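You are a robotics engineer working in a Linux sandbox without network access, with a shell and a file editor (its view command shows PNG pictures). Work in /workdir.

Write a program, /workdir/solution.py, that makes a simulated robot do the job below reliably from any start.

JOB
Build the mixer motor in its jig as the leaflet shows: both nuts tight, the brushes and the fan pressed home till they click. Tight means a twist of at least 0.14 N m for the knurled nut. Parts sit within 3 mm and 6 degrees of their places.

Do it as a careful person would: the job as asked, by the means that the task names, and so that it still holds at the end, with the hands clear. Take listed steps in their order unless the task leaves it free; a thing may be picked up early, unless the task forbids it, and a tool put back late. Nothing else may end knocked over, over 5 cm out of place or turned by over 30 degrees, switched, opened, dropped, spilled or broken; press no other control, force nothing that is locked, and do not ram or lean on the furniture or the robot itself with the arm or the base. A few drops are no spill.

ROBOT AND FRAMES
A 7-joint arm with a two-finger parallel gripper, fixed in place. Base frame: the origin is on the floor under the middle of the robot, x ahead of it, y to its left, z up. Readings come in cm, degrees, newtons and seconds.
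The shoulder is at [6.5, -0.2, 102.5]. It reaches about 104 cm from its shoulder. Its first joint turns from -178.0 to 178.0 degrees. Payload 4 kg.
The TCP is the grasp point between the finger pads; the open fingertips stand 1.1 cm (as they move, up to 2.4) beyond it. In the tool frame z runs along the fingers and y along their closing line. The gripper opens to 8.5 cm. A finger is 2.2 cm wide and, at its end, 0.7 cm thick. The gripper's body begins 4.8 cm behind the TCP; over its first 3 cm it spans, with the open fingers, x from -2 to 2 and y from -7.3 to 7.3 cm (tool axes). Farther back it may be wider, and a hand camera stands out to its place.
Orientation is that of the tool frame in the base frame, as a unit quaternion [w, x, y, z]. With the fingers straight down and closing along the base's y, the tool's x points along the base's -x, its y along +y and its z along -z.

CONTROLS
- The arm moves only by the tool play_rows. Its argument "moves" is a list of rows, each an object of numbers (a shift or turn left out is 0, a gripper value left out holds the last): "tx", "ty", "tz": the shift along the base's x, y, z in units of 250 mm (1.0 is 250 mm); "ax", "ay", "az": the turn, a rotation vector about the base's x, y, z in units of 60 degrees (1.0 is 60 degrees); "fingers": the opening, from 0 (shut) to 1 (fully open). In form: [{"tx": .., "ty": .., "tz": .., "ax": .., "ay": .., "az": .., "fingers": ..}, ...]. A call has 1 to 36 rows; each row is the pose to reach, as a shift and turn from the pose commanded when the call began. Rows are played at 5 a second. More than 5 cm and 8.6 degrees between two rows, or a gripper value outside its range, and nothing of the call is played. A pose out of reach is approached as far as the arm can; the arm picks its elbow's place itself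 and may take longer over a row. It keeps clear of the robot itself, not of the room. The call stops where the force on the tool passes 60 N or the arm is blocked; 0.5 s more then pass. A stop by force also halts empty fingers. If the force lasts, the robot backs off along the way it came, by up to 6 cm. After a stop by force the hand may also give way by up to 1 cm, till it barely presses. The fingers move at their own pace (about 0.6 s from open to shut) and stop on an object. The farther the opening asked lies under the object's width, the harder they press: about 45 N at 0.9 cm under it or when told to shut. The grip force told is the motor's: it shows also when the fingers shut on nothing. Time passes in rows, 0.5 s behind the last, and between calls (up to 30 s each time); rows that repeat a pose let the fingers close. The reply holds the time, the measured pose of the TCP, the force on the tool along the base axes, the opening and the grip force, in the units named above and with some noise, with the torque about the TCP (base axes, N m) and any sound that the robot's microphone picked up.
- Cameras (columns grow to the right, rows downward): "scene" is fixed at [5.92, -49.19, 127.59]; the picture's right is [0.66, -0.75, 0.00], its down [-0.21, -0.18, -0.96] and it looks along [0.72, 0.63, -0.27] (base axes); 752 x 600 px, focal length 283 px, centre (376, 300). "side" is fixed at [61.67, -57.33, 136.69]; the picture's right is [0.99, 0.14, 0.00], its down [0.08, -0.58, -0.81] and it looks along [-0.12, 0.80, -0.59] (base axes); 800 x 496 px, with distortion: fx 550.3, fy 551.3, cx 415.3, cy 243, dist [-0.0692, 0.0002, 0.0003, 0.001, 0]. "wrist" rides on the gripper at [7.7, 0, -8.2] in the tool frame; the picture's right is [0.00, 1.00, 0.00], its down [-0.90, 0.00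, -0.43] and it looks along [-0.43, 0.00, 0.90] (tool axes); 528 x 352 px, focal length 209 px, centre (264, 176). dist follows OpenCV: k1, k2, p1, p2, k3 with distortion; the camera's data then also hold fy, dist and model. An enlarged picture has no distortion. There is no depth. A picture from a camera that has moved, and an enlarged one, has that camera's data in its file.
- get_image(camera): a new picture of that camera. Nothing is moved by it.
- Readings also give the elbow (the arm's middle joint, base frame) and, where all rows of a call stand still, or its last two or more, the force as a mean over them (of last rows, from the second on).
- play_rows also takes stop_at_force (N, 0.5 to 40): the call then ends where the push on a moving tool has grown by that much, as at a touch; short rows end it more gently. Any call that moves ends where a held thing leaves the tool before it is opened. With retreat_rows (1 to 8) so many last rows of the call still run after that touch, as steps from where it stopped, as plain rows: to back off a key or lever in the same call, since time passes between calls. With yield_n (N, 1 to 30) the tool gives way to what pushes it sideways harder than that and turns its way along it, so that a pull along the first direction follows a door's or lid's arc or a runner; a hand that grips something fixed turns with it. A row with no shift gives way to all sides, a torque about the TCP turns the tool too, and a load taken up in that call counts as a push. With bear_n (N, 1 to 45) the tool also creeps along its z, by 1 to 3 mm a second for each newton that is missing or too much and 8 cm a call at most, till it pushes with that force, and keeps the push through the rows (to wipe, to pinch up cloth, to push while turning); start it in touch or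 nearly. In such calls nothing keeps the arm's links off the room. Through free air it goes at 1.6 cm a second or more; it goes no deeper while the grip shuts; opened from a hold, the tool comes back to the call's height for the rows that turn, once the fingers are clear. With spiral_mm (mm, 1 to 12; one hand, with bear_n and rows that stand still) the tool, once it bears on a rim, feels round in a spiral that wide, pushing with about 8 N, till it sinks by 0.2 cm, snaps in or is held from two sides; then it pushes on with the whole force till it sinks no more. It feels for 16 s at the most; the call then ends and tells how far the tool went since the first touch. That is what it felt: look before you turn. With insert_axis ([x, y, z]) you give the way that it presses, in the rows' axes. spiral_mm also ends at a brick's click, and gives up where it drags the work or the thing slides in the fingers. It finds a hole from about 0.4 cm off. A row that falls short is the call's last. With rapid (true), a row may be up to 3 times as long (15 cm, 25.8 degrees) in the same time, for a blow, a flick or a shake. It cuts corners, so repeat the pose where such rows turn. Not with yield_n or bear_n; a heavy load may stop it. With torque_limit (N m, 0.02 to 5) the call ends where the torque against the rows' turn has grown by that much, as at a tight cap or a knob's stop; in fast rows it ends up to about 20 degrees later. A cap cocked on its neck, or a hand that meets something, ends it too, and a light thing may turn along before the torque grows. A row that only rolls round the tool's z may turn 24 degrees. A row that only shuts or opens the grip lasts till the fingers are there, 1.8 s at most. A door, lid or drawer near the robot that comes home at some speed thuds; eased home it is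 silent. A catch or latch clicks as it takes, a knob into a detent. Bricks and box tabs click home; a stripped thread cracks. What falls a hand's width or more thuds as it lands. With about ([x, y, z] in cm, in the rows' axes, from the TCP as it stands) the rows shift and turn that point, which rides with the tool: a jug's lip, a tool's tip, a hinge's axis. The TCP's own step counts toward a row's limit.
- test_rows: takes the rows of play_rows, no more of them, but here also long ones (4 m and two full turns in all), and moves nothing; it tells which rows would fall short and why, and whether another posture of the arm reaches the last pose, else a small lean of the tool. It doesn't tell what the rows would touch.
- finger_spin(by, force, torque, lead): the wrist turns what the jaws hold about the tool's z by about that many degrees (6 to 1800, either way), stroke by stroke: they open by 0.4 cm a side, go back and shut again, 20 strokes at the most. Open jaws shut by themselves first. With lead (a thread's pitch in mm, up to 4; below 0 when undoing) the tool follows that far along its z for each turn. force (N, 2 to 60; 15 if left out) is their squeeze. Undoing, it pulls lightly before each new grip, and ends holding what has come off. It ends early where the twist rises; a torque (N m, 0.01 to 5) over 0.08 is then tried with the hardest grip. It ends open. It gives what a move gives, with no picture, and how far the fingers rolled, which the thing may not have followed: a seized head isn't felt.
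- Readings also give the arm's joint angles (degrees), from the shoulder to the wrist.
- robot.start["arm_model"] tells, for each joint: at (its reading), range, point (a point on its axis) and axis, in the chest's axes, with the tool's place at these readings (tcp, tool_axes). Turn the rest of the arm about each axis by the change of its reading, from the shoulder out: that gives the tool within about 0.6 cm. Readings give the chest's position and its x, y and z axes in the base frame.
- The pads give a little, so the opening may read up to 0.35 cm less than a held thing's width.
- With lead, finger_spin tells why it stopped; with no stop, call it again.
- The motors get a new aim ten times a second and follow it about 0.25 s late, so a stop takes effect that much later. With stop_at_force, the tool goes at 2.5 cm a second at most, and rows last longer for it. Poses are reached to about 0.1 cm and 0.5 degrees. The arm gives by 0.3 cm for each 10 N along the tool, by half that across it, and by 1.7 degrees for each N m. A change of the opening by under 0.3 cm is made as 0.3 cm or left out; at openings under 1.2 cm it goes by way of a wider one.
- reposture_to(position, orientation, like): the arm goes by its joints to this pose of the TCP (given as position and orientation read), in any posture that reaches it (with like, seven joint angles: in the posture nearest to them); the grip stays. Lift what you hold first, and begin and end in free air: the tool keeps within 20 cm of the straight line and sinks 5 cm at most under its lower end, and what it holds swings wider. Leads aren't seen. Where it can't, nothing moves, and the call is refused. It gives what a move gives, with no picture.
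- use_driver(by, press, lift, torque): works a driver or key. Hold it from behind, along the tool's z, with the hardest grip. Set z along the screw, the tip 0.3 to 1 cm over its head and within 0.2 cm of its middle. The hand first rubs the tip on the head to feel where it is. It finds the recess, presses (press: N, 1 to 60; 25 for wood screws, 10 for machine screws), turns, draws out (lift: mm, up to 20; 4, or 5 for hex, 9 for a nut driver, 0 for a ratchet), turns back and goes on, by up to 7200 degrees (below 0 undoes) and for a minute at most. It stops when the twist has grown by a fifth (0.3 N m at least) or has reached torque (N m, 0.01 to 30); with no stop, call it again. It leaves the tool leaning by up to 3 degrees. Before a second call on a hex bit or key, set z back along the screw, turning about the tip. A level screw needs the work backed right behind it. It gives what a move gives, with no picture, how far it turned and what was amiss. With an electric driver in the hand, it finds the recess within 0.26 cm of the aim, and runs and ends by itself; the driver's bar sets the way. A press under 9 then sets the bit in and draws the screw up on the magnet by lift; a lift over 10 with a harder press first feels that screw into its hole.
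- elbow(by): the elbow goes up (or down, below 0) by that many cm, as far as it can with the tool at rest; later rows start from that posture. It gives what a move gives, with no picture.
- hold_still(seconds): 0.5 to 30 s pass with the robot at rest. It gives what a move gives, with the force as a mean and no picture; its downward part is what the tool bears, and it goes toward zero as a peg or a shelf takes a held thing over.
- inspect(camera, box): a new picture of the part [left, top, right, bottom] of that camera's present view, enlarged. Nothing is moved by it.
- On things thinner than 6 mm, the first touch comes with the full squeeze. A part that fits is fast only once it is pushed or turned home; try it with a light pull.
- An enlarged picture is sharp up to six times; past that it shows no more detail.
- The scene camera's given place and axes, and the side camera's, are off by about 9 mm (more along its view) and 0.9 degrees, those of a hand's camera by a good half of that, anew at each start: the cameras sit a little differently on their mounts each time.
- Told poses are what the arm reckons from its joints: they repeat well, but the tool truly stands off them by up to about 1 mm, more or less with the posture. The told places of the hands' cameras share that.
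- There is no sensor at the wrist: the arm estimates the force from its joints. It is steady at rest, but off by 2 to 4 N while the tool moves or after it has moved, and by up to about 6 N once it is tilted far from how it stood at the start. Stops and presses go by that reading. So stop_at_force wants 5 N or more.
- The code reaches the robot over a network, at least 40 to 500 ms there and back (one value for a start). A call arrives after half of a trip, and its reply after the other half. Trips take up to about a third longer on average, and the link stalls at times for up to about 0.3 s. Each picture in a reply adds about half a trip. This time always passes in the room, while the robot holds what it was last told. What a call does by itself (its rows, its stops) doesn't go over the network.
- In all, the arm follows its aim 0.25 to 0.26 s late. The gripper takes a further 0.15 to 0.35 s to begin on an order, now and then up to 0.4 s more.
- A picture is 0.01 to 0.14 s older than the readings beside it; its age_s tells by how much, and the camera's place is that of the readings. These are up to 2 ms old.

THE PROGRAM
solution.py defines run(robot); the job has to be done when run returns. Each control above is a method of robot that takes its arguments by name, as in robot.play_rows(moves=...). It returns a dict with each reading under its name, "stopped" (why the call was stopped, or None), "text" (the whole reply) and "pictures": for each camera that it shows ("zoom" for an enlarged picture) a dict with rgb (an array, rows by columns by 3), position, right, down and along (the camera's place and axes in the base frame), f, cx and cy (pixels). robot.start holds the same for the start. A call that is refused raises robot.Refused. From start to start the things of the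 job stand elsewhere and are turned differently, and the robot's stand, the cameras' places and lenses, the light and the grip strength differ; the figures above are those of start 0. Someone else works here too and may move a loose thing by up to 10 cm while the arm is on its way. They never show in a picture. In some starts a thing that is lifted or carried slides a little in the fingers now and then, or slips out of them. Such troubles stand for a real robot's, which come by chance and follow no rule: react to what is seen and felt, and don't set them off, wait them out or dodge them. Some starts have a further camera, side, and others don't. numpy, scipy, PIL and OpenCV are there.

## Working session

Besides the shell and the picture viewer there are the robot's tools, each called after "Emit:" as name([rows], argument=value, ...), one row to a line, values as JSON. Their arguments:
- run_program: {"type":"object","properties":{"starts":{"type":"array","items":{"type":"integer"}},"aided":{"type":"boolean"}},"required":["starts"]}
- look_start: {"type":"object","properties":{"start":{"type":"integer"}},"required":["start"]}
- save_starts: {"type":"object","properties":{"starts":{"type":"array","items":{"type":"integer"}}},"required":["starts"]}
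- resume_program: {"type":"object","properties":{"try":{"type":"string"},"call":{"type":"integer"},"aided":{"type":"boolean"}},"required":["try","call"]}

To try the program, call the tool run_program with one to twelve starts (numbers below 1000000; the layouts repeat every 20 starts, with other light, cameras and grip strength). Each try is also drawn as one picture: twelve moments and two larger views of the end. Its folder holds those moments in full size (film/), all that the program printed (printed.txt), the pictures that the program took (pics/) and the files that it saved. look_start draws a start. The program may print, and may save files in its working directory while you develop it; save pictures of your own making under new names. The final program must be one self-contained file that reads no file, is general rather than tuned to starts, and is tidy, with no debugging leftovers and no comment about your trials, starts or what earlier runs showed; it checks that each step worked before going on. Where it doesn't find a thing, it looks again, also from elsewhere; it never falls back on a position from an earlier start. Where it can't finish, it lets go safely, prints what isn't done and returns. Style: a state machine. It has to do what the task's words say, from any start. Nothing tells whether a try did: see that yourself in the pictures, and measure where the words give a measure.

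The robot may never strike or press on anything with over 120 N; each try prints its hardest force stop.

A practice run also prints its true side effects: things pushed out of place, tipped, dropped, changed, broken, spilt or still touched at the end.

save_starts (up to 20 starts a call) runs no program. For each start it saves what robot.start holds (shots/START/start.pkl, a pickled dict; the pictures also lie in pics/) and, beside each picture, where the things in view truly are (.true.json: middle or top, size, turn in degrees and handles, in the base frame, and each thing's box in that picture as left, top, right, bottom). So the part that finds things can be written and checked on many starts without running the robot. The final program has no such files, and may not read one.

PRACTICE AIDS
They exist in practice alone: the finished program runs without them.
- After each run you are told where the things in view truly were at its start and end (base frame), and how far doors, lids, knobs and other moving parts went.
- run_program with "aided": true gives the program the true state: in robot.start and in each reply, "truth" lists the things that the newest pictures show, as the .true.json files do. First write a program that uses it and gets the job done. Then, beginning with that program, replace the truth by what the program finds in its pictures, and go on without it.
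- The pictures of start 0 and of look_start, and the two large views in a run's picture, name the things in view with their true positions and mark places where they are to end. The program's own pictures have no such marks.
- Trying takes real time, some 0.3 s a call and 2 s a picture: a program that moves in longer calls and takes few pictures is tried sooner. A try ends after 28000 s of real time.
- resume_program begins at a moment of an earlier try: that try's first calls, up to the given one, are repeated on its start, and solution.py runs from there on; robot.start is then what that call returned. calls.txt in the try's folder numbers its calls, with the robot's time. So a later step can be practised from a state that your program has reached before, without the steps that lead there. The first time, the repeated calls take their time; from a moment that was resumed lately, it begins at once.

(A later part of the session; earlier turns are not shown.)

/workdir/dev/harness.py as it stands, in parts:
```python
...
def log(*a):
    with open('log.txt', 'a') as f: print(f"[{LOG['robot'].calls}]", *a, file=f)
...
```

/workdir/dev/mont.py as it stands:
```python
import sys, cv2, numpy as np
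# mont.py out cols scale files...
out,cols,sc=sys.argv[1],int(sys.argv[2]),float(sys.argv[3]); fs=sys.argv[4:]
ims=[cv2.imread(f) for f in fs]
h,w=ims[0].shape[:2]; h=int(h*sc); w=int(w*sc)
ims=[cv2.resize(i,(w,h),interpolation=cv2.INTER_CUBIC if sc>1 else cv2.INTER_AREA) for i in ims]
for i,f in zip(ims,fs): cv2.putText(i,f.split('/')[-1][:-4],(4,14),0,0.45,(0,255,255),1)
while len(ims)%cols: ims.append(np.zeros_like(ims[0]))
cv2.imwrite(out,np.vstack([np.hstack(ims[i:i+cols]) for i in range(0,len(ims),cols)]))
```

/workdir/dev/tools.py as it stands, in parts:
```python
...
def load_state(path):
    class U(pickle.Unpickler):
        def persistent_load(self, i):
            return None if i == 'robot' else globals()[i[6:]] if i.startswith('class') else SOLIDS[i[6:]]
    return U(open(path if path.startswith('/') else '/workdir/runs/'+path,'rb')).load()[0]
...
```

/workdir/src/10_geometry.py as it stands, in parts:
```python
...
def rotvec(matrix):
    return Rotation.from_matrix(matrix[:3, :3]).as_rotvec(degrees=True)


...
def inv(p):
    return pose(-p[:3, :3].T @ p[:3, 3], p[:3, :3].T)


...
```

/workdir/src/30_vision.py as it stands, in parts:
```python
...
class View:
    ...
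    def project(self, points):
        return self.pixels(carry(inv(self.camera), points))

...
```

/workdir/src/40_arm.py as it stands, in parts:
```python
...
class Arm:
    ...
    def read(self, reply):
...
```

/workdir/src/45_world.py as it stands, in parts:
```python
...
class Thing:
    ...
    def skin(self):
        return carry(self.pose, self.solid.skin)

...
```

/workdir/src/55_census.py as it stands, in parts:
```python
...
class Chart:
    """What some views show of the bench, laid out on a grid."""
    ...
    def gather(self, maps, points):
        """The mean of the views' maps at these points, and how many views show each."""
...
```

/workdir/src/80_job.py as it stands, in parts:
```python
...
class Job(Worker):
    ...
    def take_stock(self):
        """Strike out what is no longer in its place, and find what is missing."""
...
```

```bash
cd /workdir && ls runs/045_start49/pics | head -8; python dev/mont.py /tmp/m1.png 2 0.62 runs/045_start49/n0159_located.jpg runs/045_start49/n0205_located.jpg runs/045_start49/n0237_located.jpg runs/045_start49/n0249_located.jpg runs/045_start49/n0294_located.jpg runs/045_start44/n0318_located.jpg; cat dev/tools.py dev/t_census.py
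```

```text
000_scene.json
000_scene.png
000_side.json
000_side.png
000_wrist.json
000_wrist.png
002_zoom.json
002_zoom.png
import sys, pickle, glob, json
sys.path.insert(0,'/workdir/dev')
_src=''.join(open(f).read() for f in sorted(glob.glob('/workdir/src/*.py')))
exec(compile(_src,'all_src','exec'),globals())
np.set_printoptions(precision=3,suppress=True,linewidth=200)
M0=pose([7.557,-0.03,-8.234],np.array([[0,1,0],[-0.90265,0,-0.43037],[-0.43037,0,0.90265]]).T)
class E:
    mount=M0.copy(); doubt=0.6
def campose(z):
    return pose(z['position'],Rotation.from_matrix(np.column_stack([z['right'],z['down'],z['along']])).as_matrix())
def mkview(z,eye=E): return View(z,campose(z)@inv(M0),z.get('w',8.5),eye)
def rectify(v,frame,half,res=0.02,grid=1.0):
    hx,hy=half
    xs=np.arange(-hx,hx,res); ys=np.arange(hy,-hy,-res)
    P=np.stack(np.meshgrid(xs,ys,[0.]),-1)[:,:,0]
    px=v.project(carry(frame,P)).astype(np.float32)
    im=cv2.remap(v.rgb,px[...,0],px[...,1],cv2.INTER_CUBIC)
    if grid:
        o=im.copy()
        for g in np.arange(-20,20,grid):
            c=(255,0,0) if abs(g)<1e-6 else (0,255,0)
            cv2.line(o,(int(round((g+hx)/res)),0),(int(round((g+hx)/res)),5000),c,1); cv2.line(o,(0,int(round((hy-g)/res))),(5000,int(round((hy-g)/res))),c,1)
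        im=cv2.addWeighted(im,0.7,o,0.3,0)
    return im
def overlay(v,items,sc=1.0,others=(),crop=False):
    im=cv2.resize(v.rgb,None,fx=sc,fy=sc,interpolation=cv2.INTER_CUBIC)
    for solid,at in items:
        e=v.visible(solid,at,others)
        for u,w in (v.project(carry(at,e[:,:3]))+0.5)*sc-0.5:
            cv2.circle(im,(int(u*16),int(w*16)),10,(0,255,0),-1,cv2.LINE_AA,4)
    return im
def sheet(ims,cols,out='/tmp/m1.png'):
    h=max(i.shape[0] for i in ims); w=max(i.shape[1] for i in ims)
    ims=[np.pad(i,((0,h-i.shape[0]),(0,w-i.shape[1]),(0,0))) for i in ims]
    while len(ims)%cols: ims.append(np.zeros_like(ims[0]))
    cv2.imwrite(out,np.vstack([np.hstack(ims[i:i+cols]) for i in range(0,len(ims),cols)])[...,::-1])
def loop_report(solid,pairs,spread=0.04):
    """per rim: outward and height correction from (view,pose) pairs"""
    for k,prism in enumerate(solid.prisms):
        for t,z in ((0,prism.z0),(1,prism.z1)):
            p,n=prism.outline(0.02); tree=cKDTree(np.c_[p+n*prism.flare*t,np.full(len(p),z)])
            trs=[]
            for v,at in pairs:
                e=v.visible(solid,at); d,i=tree.query(e[:,:3]); m=(d<0.015)&(abs(e[:,5])<0.1)
                if m.sum()<5: continue
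                e=e[m]; nn=np.c_[n[i[m]],np.zeros(m.sum())]
                tc=inv(v.camera)@at; tr=Trace(v,e,tc,0.2)
                J=[]
                for dd in (nn,np.tile(Z,(len(nn),1))):
                    J.append(((v.pixels(carry(tc,e[:,:3]+1e-3*dd))-tr.origin)*tr.normal).sum(1)/1e-3)
                trs.append((tr,np.stack(J,1)))
            if not trs: continue
            x=np.zeros(2)
            for sp in (spread,spread,spread,spread*.6,spread*.6,0.015,0.015,0.015):
                A=np.eye(2)*0.3; b=-0.3*x; W=[]
                for tr,J in trs:
                    g,w=tr.match(J@x,sp); Jc=J/tr.scale; A=A+Jc.T@(Jc*w[:,None]); b=b+Jc.T@(g*w); W.append(w)
                x=x+np.linalg.solve(A,b)
            W=np.concatenate(W); size=2*(prism.half+prism.flare*t)
            if W.mean()>0.15: print(f'  {k} {"cut" if prism.cut else "add"} at {prism.at} size {size} -> {size+2*x[0]}  z {z:.2f} -> {z+x[1]:.3f}  n={len(W)} w={W.mean():.2f}')
def load_state(path):
    class U(pickle.Unpickler):
        def persistent_load(self, i):
            return None if i == 'robot' else globals()[i[6:]] if i.startswith('class') else SOLIDS[i[6:]]
    return U(open(path if path.startswith('/') else '/workdir/runs/'+path,'rb')).load()[0]
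NAMES = {"lower bracket": "lower bracket", "sealed bearing": "bearing", "mixer armature": "armature", "air baffle": "air baffle", "field coil": "field coil", "upper bracket": "upper bracket", "spacer sleeve": "sleeve", "knurled nut": "nut", "carbon brush": "brush", "cooling fan": "fan", "drilled block": "block", "parts board": "board", "leaflet": "leaflet"}
def note(*a,**k): pass
def from_truth(t):
    kind = NAMES.get(t['name'])
    if not kind: return None
    R = turn(Z, t['yaw']); c = np.array(t['centre'], float)
    if kind == 'leaflet': return Thing(kind, pose(np.r_[c[:2], 72] - R @ Y * 9.65, R @ turn(X, 62.5)))
    if kind == 'brush': R = turn(Z, t['yaw'] + 90)
    elif t['tilt'] > 5: R = R @ turn(X, t['tilt'])
    th=Thing(kind, pose(c - R @ SOLIDS[kind].middle, R)); th.tilt=t['tilt']
    return th
def load_data(path):
    d=pickle.load(open(path+'/data.pkl','rb')); eye=Eye(d['told']); eye.mount=d['mount']; eye.doubt=0.25
    def mk(z): return View(dict(z,rgb=cv2.imdecode(z['png'],1)),z['tool'],z['w'],eye)
    d['eye']=eye; d['survey']=[mk(z) for z in d['survey']]; d['mk']=mk
    d['things']=[x for x in map(from_truth,d.get('truth2',d['truth'])) if x]
    return d
exec(open('/workdir/dev/tools.py').read())
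import os,time
V=int(os.environ.get('V',0))
for p in sys.argv[1:]:
    if not os.path.exists(p+'/data.pkl'): continue
    d=load_data(p); views=d['survey']; d['eye'].table=table_colour([v.rgb for v in views]); t0=time.time()
    def near(th,kind=True):
        T=[t for t in d['things'] if t.kind==th.kind or not kind]
        return min(T,key=lambda t:np.linalg.norm(t.centre-th.centre)) if T else th
    def err(th,kind=True): return np.linalg.norm(near(th,kind).centre-th.centre)
    rows=[]; last={}
    def note(what,*a,found=(),kinds=(),**k):
        last.update(k)
        for kind in kinds:
            F=[f for f in found if f[1].kind==kind]; good={}
            for s,t in F:
                if err(t)<1.2: good.setdefault(id(near(t)),s)
            bad=[s for s,t in F if err(t,False)>=1.2]
            rows.append(f"{kind[:3]} {'/'.join(f'{g*100:.0f}' for g in good.values()) or '-'}|{100*max(bad or [0]):.0f}")
    bench=Bench(d['jig'][2,3]); jig=Thing('jig',d['jig']); bench.things=[jig]
    chart=Chart(bench,views,jig.centre,62)
    bench.outline=table_outline(chart); leaf=find_leaflet(Chart(bench,views,jig.centre,70,0.8),d['shoulder']); bench.things+=leaf
    new=leaf+census(chart,[k for k,v in KINDS.items() for _ in range(v.count)])
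    miss=[t.kind for t in d['things'] if not any(n.kind==t.kind and np.linalg.norm(n.centre-t.centre)<(1.2 if t.kind!='leaflet' else 2.5) for n in new)]
    print(p[-2:],f'{time.time()-t0:.0f}s',' '.join(rows),'MISS',miss,flush=True)
    rows=[]; t0=time.time()
    for kind,at,zs in d['close']:
        c=carry(at,SOLIDS[kind].middle); T=[t for t in new if t.kind==kind and np.linalg.norm(t.centre-c)<4]
        if not T: continue
        th=min(T,key=lambda t:np.linalg.norm(t.centre-c)); vs=[d['mk'](z) for z in zs]
        th.pose,share,flat=fit_closely(bench,th,vs); tr=near(th); tilt=between(th.pose[:3,2],Z)+(90 if kind=='brush' else 0)
        dt=abs(tilt-tr.tilt); dt=min(dt,abs(180-tilt-tr.tilt)) if kind in('sleeve','brush') else dt
        odd=err(th)>0.3 or dt>2.5 or not flat or share<0.42
        rows.append(f"{kind[:3]}{100*share:.0f}"+(f"(e{err(th):.1f} t{tilt:.0f}/{tr.tilt} off{last['off']:.2f} {'flat' if flat else 'ODD'})" if odd else ''))
        if odd: cv2.imwrite(f'/tmp/odd_{p[-2:]}_{kind[:4]}{c[0]:.0f}.png',cv2.resize(np.hstack([overlay(v,[(th.solid,th.pose)],others=bench.screens(th.centre,th)) for v in vs]),None,fx=.5,fy=.5,interpolation=cv2.INTER_AREA)[...,::-1])
    print(p[-2:],f'   {time.time()-t0:.0f}s',' '.join(rows),flush=True)
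```

View /tmp/m1.png

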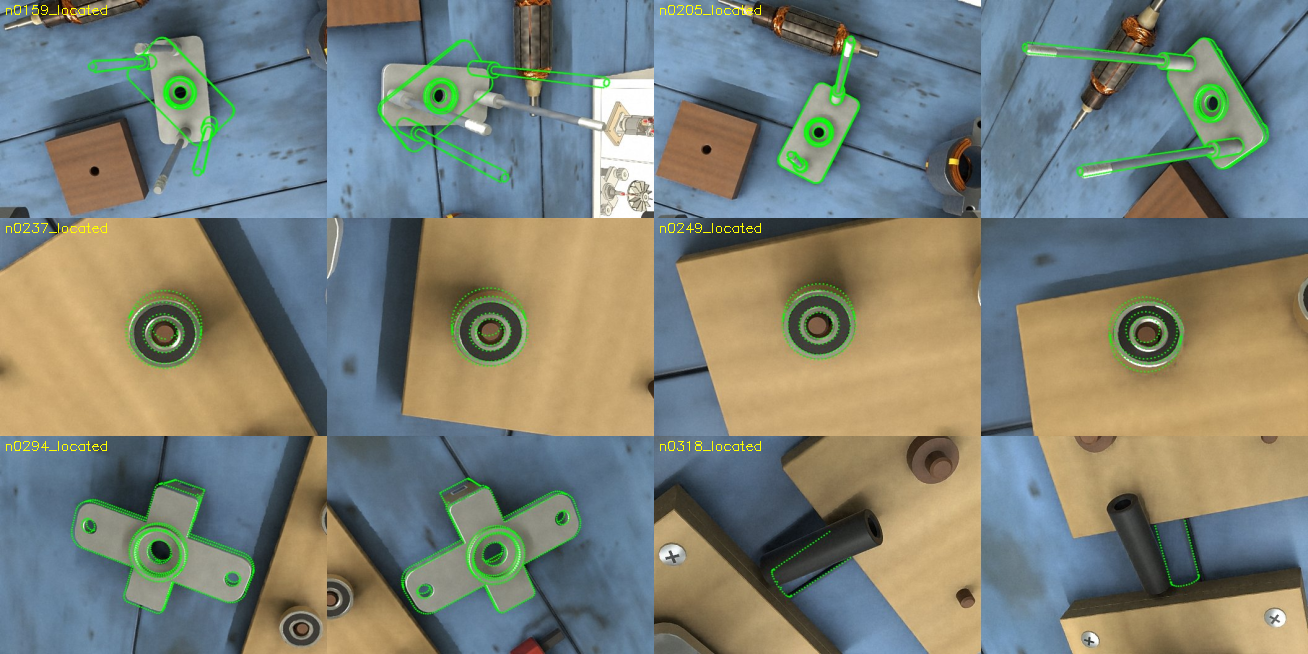

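```bash
cd /workdir && cat > /tmp/t1.py <<'E'
exec(open('/workdir/dev/tools.py').read())
for s in sorted(glob.glob('/workdir/shots/*/start.pkl'), key=lambda p:int(p.split('/')[-2])):
    d=pickle.load(open(s,'rb')); print(s.split('/')[-2], d['joint angles'], d['position'])
def top(job, views, out):
    ch=Chart(job.bench,views,job.jig.centre,62,0.15)
    im=np.dstack([ch.gather([v.rgb[...,k].astype(np.float32) for v in views],ch.points)[0] for k in range(3)]).astype(np.uint8).copy()
    def px(p): return ((p[...,:2]-ch.points[0,0,:2])/0.15)[...,::-1]
    cv2.polylines(im,[px(job.bench.outline).astype(np.int32)],True,(255,0,0))
    for t in job.bench.things:
        for u,v in px(t.skin[::7]): cv2.circle(im,(int(u),int(v)),0,(0,255,0))
    cv2.imwrite(out,im[...,::-1])
job=load_state('045_start49/s0111_0_take_stock.pkl'); top(job,job.views,'/tmp/m1.png')
E
python /tmp/t1.py
```

```text
0 [62.9, 18.2, -0.3, 90.4, 0.1, 71.4, 116.9] [25.29, 38.34, 101.41]
1 [73.5, 18.8, -4.4, 83.1, 1.5, 78.2, 102.1] [16.13, 43.07, 104.96]
2 [15.8, 30.7, -24.5, 83.1, 13.1, 69.0, 138.1] [48.05, 25.39, 96.71]
3 [74.6, 25.0, -2.8, 84.4, 1.3, 70.5, 102.5] [16.95, 46.19, 99.24]
4 [93.4, 21.5, -1.1, 81.0, 0.4, 77.5, 85.4] [2.47, 45.93, 103.89]
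5 [36.4, 12.2, -7.6, 88.7, 1.7, 79.2, 136.0] [35.14, 26.74, 106.78]
6 [-24.9, 41.2, -60.5, 83.1, 36.2, 76.6, 142.2] [54.34, 6.96, 96.61]
7 [22.1, 26.6, -17.7, 71.1, 7.9, 83.5, 141.1] [47.38, 26.67, 105.79]
8 [72.2, 16.5, -3.5, 99.9, 1.1, 63.7, 104.0] [16.26, 38.67, 97.97]
9 [87.7, 20.0, 0.5, 80.3, -0.2, 79.7, 92.8] [7.96, 45.27, 105.46]
10 [64.7, 18.4, -0.6, 89.7, 0.2, 71.9, 114.7] [24.03, 39.22, 101.66]
11 [77.3, 16.9, -1.6, 99.7, 0.4, 63.4, 101.0] [13.82, 39.57, 97.75]
12 [61.2, 20.3, -0.6, 95.8, 0.3, 63.9, 118.0] [26.22, 37.77, 97.17]
13 [80.2, 23.1, -1.7, 93.9, 0.7, 62.9, 97.9] [12.55, 44.01, 95.96]
14 [5.8, 25.5, -35.1, 82.3, 14.7, 76.8, 138.3] [46.24, 22.01, 102.66]
15 [83.3, 22.8, -5.8, 89.0, 2.4, 68.3, 90.5] [7.99, 45.31, 98.79]
16 [80.8, 19.1, -1.3, 80.3, 0.5, 80.6, 97.9] [12.38, 44.31, 106.18]
17 [48.9, 21.9, -6.2, 93.2, 2.6, 65.0, 124.2] [32.17, 35.36, 97.34]
18 [88.9, 19.9, 1.9, 78.9, -0.7, 81.2, 93.0] [7.76, 45.38, 106.28]
19 [66.2, 20.5, -4.7, 92.7, 1.8, 66.8, 108.7] [21.07, 40.86, 98.62]
```

View /tmp/m1.png

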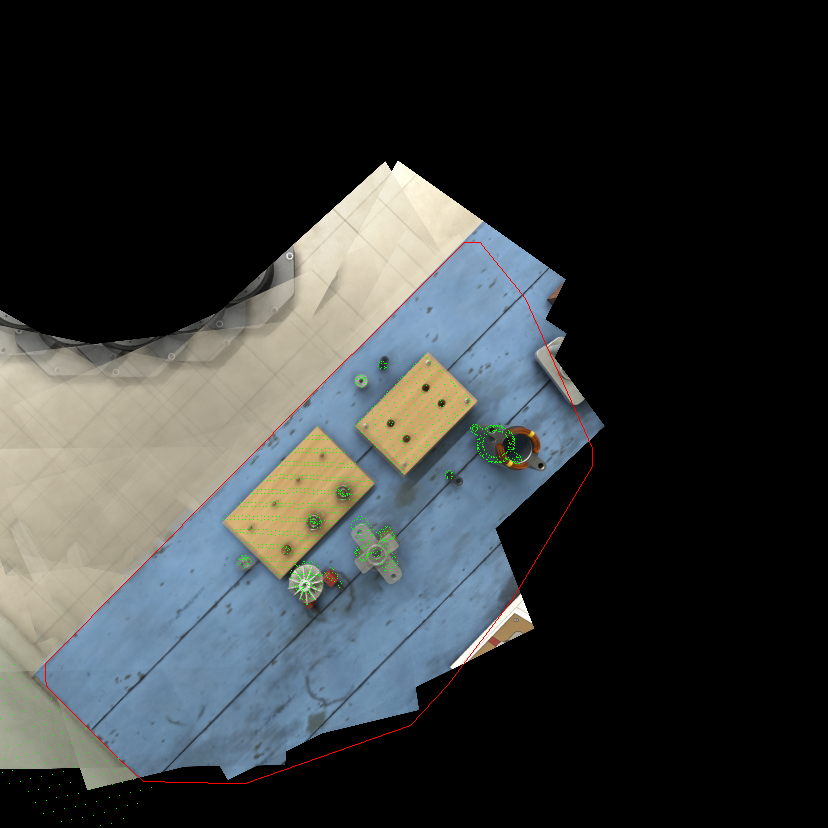

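```bash
cd /workdir && grep -h "leaflet score" runs/045_start*/log.txt | tr '\n' ' '; echo; ./lg 045 35 68 100 "push\|anchor\|aimed\|JOINTS" 200 | head -14; ./lg 045 43 560 680 "push\|anchor\|aimed\|JOINTS" 190 | head -40; ls runs/045_start43 | grep "^n0[56]" | tr '\n' ' '; ls runs/045_start35/film
```

```text
[68] leaflet score=1.7303925 [65] leaflet score=1.6869421 [68] leaflet score=1.6149614 [74] leaflet score=1.6538451 [68] leaflet score=1.6455152 [64] leaflet score=1.4045167 [74] leaflet score=1.706858 [68] leaflet score=1.686476 [68] leaflet score=1.6338681 [68] leaflet score=1.6603514 [69] leaflet score=1.6754223 [64] leaflet score=0.74328053 
[74] calibrated jig=[31.61 38.77 71.95] misfit=0.01
[74] == take_stock lower bracket t=65
[74] leaflet score=1.6538451
[74] stock boar0.3 bloc0.1 arma0.3 fiel0.3 lowe0.2 uppe0.1 air 0.1 fan0.1 nut0.4 slee0.1 slee0.1 bear0.2 bear0.2 nut0.2 brus0.1 brus0.1 missing []
[74] == choose lower bracket t=215
[79] located lower bracket share 0.53 at [28.1 64.17 80.3] moved [0.09 0.01 0.] rot [0.01 0.01 -0.49] TRUE [28.2, 64.2, 80.3] tilt 0 flat=True
[79] grasp kind=lower bracket staging=False pitch=0 hold=[-3.9 0. 16.13] polar=[71.49 64.01 88.09 0.02 -0. 80.79]
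[81] pre-grasp lower bracket share 0.57 at [28.12 64.14 80.3] moved [0.02 -0.02 0.] rot [0. -0.05 0.24] 
[83] closed width=0.56 want=0.58 force=[2.2 0.2 -1.3] err=[-0.02 0.03 -0.02]
[84] in hand lower bracket share 0.56 at [28.14 64.1 80.3] moved [0.02 -0.04 -0.01] rot [0.07 -0.03 0.] by=0.03 slid=[-0.02 -0.02 -0.] turn=[-0.04 0.03 -0.07]
[86] hand fit shares=[0.37 0.55 0.55]
[86] in hand lower bracket share 0.55 at [28.03 64.1 82.56] moved [-0.1 -0.04 2.25] rot [-0.12 0.01 0.57] by=1.75 slid=[-0.01 -0.01 1.74] turn=[0.03 -0.02 -0.65]
[87] in hand lower bracket share 0.57 at [28.03 64.1 82.53] moved [-0.1 -0.03 2.22] rot [-0.17 0.03 0.62] by=0.02 slid=[-0.01 0. -0.01] turn=[0.07 -0. -0.06]
[87] SLID kind=lower bracket by=1.75 unsure=False
[562] verified nut share 0.57 at [32.47 52.13 89.11] moved [-0.06 -0. 0.07] rot [1.57 0.84 -0.] TRUE [32.4, 52.1, 89.0] tilt 0 local=[-3.97 -0.04 15.29] tilt=1.76
[562] == choose brush t=1756
[567] located brush share 0.50 at [59.52 37.23 72.72] moved [-0.18 0.04 0.4] rot [-0. -0. -0.01] TRUE [59.4, 37.2, 72.7] tilt 90 flat=True
[567] grasp kind=brush staging=False pitch=0 hold=[-1.35 0. 2.69] polar=[34.71 63.86 74.71 -0. -0. 6.11]
[569] pre-grasp brush share 0.60 at [59.52 37.2 72.71] moved [-0. -0.03 -0.] rot [-0.01 -0.03 -0.29] 
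[571] closed width=1.40 want=1.40 force=[0.9 0.8 0.1] err=[-0.02 0. -0.01]
[572] in hand brush share 0.54 at [59.49 37.2 72.7] moved [-0.03 -0.01 -0.01] rot [-0.1 -0.09 0.] by=0.02 slid=[-0.01 -0.02 -0.] turn=[-0.04 0.01 -0.04]
[573] STOP play_rows stopped in row 6: the held thing left the tool; the commanded pose is now the measured one
[573] LOST width=0.43 asked=0.40 at=[58.51 36.31 78.75] text=stopped in row 6: the held thing left the tool; the commanded pose is now the measured one heard=[]
[573] TROUBLE in pick: the part slipped out of the fingers 
[573] == slipped brush t=1767
[574] == survey brush t=1767
[621] == take_stock brush t=1793
[621] stock brus1.6 missing []
[621] == choose brush t=1797
[626] located brush share 0.39 at [57.86 35.75 72.37] moved [-0.35 -0.39 -0.15] rot [-20.89 21.23 -4.79] TRUE [59.4, 37.2, 72.7] tilt 90 flat=False
[626] grasp kind=brush staging=True pitch=30 hold=[-1.2 0. 2.7] polar=[34.61 62.95 74.7 -0.75 -0.31 6.12]
[628] pre-grasp brush share 0.29 at [57.91 35.72 72.37] moved [0.05 -0.03 -0.] rot [0.02 0.02 -0.] 
[628] TROUBLE in pick: the brush is no longer there 
[628] == recover brush t=1808
[628] == choose brush t=1808
[634] located brush share 0.41 at [57.98 35.91 72.49] moved [0.11 0.17 0.12] rot [5.41 -5.55 1.03] TRUE [59.4, 37.2, 72.7] tilt 90 flat=False
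[634] grasp kind=brush staging=True pitch=50 hold=[-2.25 0. 2.4] polar=[34.5 61.74 74.91 3.16 -27.79 7.28]
[636] pre-grasp brush share 0.29 at [58. 35.87 72.49] moved [0.02 -0.04 -0.] rot [0.01 0.01 -0.03] 
[636] TROUBLE in pick: the brush is no longer there 
[636] == recover brush t=1819
[636] == choose brush t=1819
[642] located brush share 0.35 at [56.85 34.89 72.37] moved [-1.13 -1.02 -0.12] rot [0.81 1.97 179.36] TRUE [59.4, 37.2, 72.7] tilt 90 flat=False
[642] grasp kind=brush staging=True pitch=30 hold=[-0.34 -0. 2.98] polar=[34.42 61.19 74.62 5.7 -50.49 6.74]
[644] pre-grasp brush share 0.34 at [56.86 34.96 72.37] moved [0.01 0.06 -0.] rot [0.01 0.01 0.07] 
[646] MOVED carbon brush [57.4, 35.3, 73.7] 180 from (59.4, 37.2, 72.7) tcp [56.53, 34.63, 74.72]
[646] closed width=1.40 want=1.40 force=[-1.9 0.4 -0.6] err=[0.04 -0.01 0.1]
[647] hand fit shares=[0.08 0.09 0.2]
[647] in hand brush share 0.08 at [56.91 34.93 72.32] moved [0.05 -0.02 -0.04] rot [0.03 -0.03 -0.11] by=0.02 slid=[-0.01 -0. -0.02] turn=[-0.02 -0.01 0.03]
[647] SLID kind=brush by=0.00 unsure=True
[648] == set_down brush t=1836
[649] hand fit shares=[0.08 0.14 0.22]
[649] in hand brush share 0.08 at [56.86 34.95 76.19] moved [-0.02 0.02 3.82] rot [-0.18 0.23 -0.1] by=0.09 slid=[-0.06 -0. 0.06] turn=[-0. -0.32 0.]
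[649] SLID kind=brush by=0.00 unsure=True
[649] set down cost=2.92 at=[65.34 23.96 72.02] polar=[21.64 64.05 75.08 -29.84 -4.63 -81.51]
n0502_anchor.jpg n0503_verified.jpg n0508_located.jpg n0510_pre-grasp.jpg n0516_inhand.jpg n0518_inhand.jpg n0520_inhand.jpg n0531_located.jpg n0533_pre-grasp.jpg n0538_inhand.jpg n0540_inhand.jpg n0542_inhand.jpg n0543_anchor.jpg n0547_inhand.jpg n0561_anchor.jpg n0562_verified.jpg n0567_located.jpg n0569_pre-grasp.jpg n0572_inhand.jpg n0626_located.jpg n0628_pre-grasp.jpg n0634_located.jpg n0636_pre-grasp.jpg n0642_located.jpg n0644_pre-grasp.jpg n0647_inhand.jpg n0649_inhand.jpg n0651_inhand.jpg n0652_inhand.jpg n0665_located.jpg 00_0s.png
01_17s.png
02_41s.png
03_58s.png
04_91s.png
05_136s.png
06_173s.png
07_206s.png
08_266s.png
09_313s.png
10_389s.png
11_450s.png
```

```bash
cd /workdir && python dev/mont.py /tmp/m1.png 2 0.62 runs/045_start43/n0626_located.jpg runs/045_start43/n0665_located.jpg; cat > /tmp/t1.py <<'E'
exec(open('/workdir/dev/tools.py').read())
f=sorted(glob.glob('/workdir/runs/045_start35/s*take_stock.pkl'))[1]
job=load_state(f); p=np.array([17.6,52.8,76.5])
vs=sorted(job.views,key=lambda v:np.linalg.norm(v.project(p)-v.size/2))[:2]
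a=cv2.imread('/tmp/m1.png')[...,::-1]
b=np.hstack([cv2.resize(v.rgb,(a.shape[1]//2,int(a.shape[1]//2*v.size[1]/v.size[0]))) for v in vs])
cv2.imwrite('/tmp/m1.png',np.vstack([a[:,:b.shape[1]],b])[...,::-1])
E
python /tmp/t1.py; ./lg 045 35 86 90 "xx" 200; grep -h -B3 -A1 "LOST" runs/045_start3[04]/log.txt | cut -c1-170
```

```text
[86] hand fit shares=[0.37 0.55 0.55]
[86] in hand lower bracket share 0.55 at [28.03 64.1 82.56] moved [-0.1 -0.04 2.25] rot [-0.12 0.01 0.57] by=1.75 slid=[-0.01 -0.01 1.74] turn=[0.03 -0.02 -0.65]
[87] in hand lower bracket share 0.57 at [28.03 64.1 82.53] moved [-0.1 -0.03 2.22] rot [-0.17 0.03 0.62] by=0.02 slid=[-0.01 0. -0.01] turn=[0.07 -0. -0.06]
[87] SLID kind=lower bracket by=1.75 unsure=False
[87] placing cost=0.00 drop=0 polar=[61.09 47.45 90.8 -0.03 -0.02 -16.36]
[88] STOP play_rows stopped in row 10: the held thing left the tool; the commanded pose is now the measured one
[88] LOST width=0.00 asked=0.00 at=[27.62 55.48 95.79] text=stopped in row 10: the held thing left the tool; the commanded pose is now the measured one heard=[]
[88] TROUBLE in bring: the part slipped out of the fingers 
[88] == slipped lower bracket t=244
[89] == survey lower bracket t=245
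[318] in hand armature share 0.57 at [29.66 55.65 77.61] moved [-0.01 -0.03  3.86] rot [-1.06 -0.46  0.09] by=0.26 slid=[-0.02 -0.03  0.06] turn=[-0.  -0.9 -0. ]
[318] set down cost=3.91 at=[43.1  62.71 73.75] polar=[ 66.26  63.3   74.85  -0.66  -0.68 -44.06]
[319] STOP play_rows stopped in row 8: the held thing left the tool; the commanded pose is now the measured one
[319] LOST width=1.36 asked=1.38 at=[31.32 54.89 78.36] text=stopped in row 8: the held thing left the tool; the commanded pose is now the measured one heard=[]
[319] TROUBLE in set_down: the part slipped out of the fingers 
--
[541] placing cost=0.31 drop=0.16 polar=[49.87 50.75 91.16 -0.07 -0.04 -4.27]
[542] STOP play_rows stopped in row 11: the held thing left the tool; the commanded pose is now the measured one
[542] HEARD ['heard: thud']
[542] LOST width=1.15 asked=1.20 at=[54.24 25.1  96.65] text=stopped in row 11: the held thing left the tool; the commanded pose is now the measured one heard=['thud']
[542] TROUBLE in bring: the part slipped out of the fingers 
--
[621] placing cost=0.01 drop=0.30 polar=[61.72 52.84 91.47  0.08  0.17 43.7 ]
[622] STOP play_rows stopped in row 7: the held thing left the tool; the commanded pose is now the measured one
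[622] HEARD ['heard: thud']
[622] LOST width=0.91 asked=0.90 at=[16.15 50.19 92.99] text=stopped in row 7: the held thing left the tool; the commanded pose is now the measured one heard=['thud']
[622] TROUBLE in bring: the part slipped out of the fingers 
```

View /tmp/m1.png

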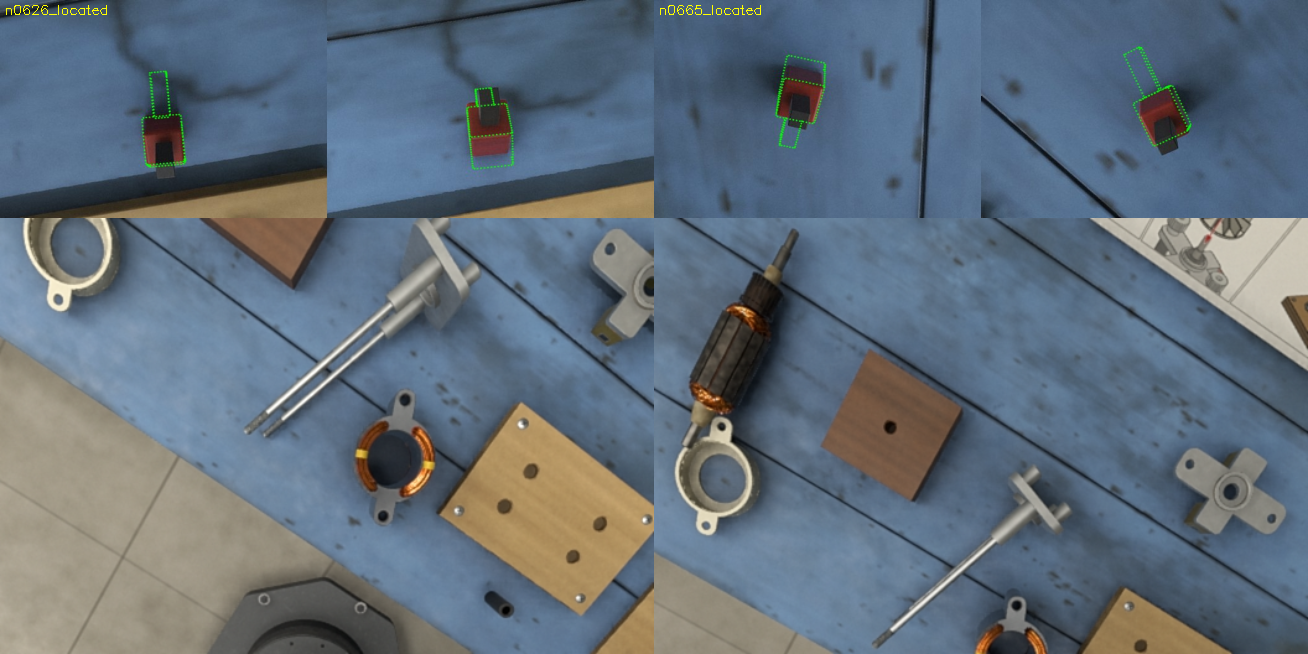

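```bash
cd /workdir && cat > /tmp/t1.py <<'E'
exec(open('/workdir/dev/tools.py').read())
import re
for d in sorted(glob.glob('/workdir/runs/045_start*')):
    fs=sorted(glob.glob(d+'/s*.pkl')); cal=load_state([f for f in fs if 'take_stock' in f][0])
    J=[(int(f.split('/')[-1][1:5]),load_state(f).arm.joints) for f in fs if f.endswith('_insert.pkl') or f.endswith('_pick.pkl')]
    mv=[[float(x) for x in m.split()] for m in re.findall(r'pre-grasp .*? moved \[(.*?)\]',open(d+'/log.txt').read())]
    e=inv(cal.arm.eye.told)@cal.arm.eye.mount
    print(d[-2:],'cal j3',cal.arm.joints[2],'mount',np.round(e[:3,3],2),np.round(rotvec(e),2),'pregrasp med %.3f'%np.median(np.linalg.norm(mv,axis=1)),'j3',' '.join(f'{j[2]:.0f}' for _,j in J[::2]))
E
python /tmp/t1.py; grep -h "elbow" runs/045_start*/calls.txt | wc -l
```

```text
30 cal j3 -48.8 mount [-0.   -0.51 -0.35] [-0.42  0.72  0.24] pregrasp med 0.049 j3 35 47 38 -22 -22 8 -18 8 -14 -20 -8 -12 7 7 -20
33 cal j3 -21.6 mount [-0.   -0.56  0.13] [-0.24  0.15 -0.1 ] pregrasp med 0.036 j3 23 30 35 -1 17 28 36 1 -3 -11 -4 13 -4 -10
34 cal j3 -44.9 mount [ 0.43 -0.35  0.95] [ 0.32  0.31 -0.02] pregrasp med 0.037 j3 14 -10 27 -54 -49 -8 -11 -56 -20 -18 -7 -22 -7 7 -12
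35 cal j3 -4.5 mount [-0.01 -0.51  0.26] [ 0.36 -0.42 -0.28] pregrasp med 0.028 j3 34
42 cal j3 -25.8 mount [0.03 0.12 0.87] [ 0.57 -0.03 -0.54] pregrasp med 0.087 j3 15 -3 12 -32 -22
43 cal j3 -39.7 mount [-0.54 -0.27  0.44] [-0.51  0.43 -0.03] pregrasp med 0.045 j3 -5 -19 15 -11 -18 4 -37 -43 -25 -36 30 11 -23 4 11 17 4
44 cal j3 -24.3 mount [-0.26 -0.24  0.38] [ 0.34  0.21 -0.25] pregrasp med 0.029 j3 -21 10 -32 13 -23 -36
45 cal j3 -23.8 mount [0.29 0.67 0.09] [-0.35 -0.2   0.07] pregrasp med 0.030 j3 17 36 -21 25 -8 -36 -24 -29 -37 -26 -32 -21 -16 -20
46 cal j3 -21.2 mount [0.12 0.32 0.46] [-0.09  0.29  0.27] pregrasp med 0.067 j3 24 39 -28 -12 -8 -2 -10 -6 -9 -6 4 12 -24 27 -8 -14
47 cal j3 -33.2 mount [-0.32  0.33  0.75] [ 0.21  0.04 -0.18] pregrasp med 0.036 j3 -5 -17 -35 -21 -29 -49 -22 -28 -29 -23 -25 -22 -6 14
48 cal j3 -17.6 mount [ 0.2  -0.23  0.29] [ 0.1   0.26 -0.14] pregrasp med 0.051 j3 30 -11 24 9 13 -17 10 19 -8 10 20 -14 -14 -28
49 cal j3 94.0 mount [-0.15  0.51  0.64] [-0.01  0.33  0.23] pregrasp med 0.150 j3 -10 19 14 16 -8 5 15
12
```

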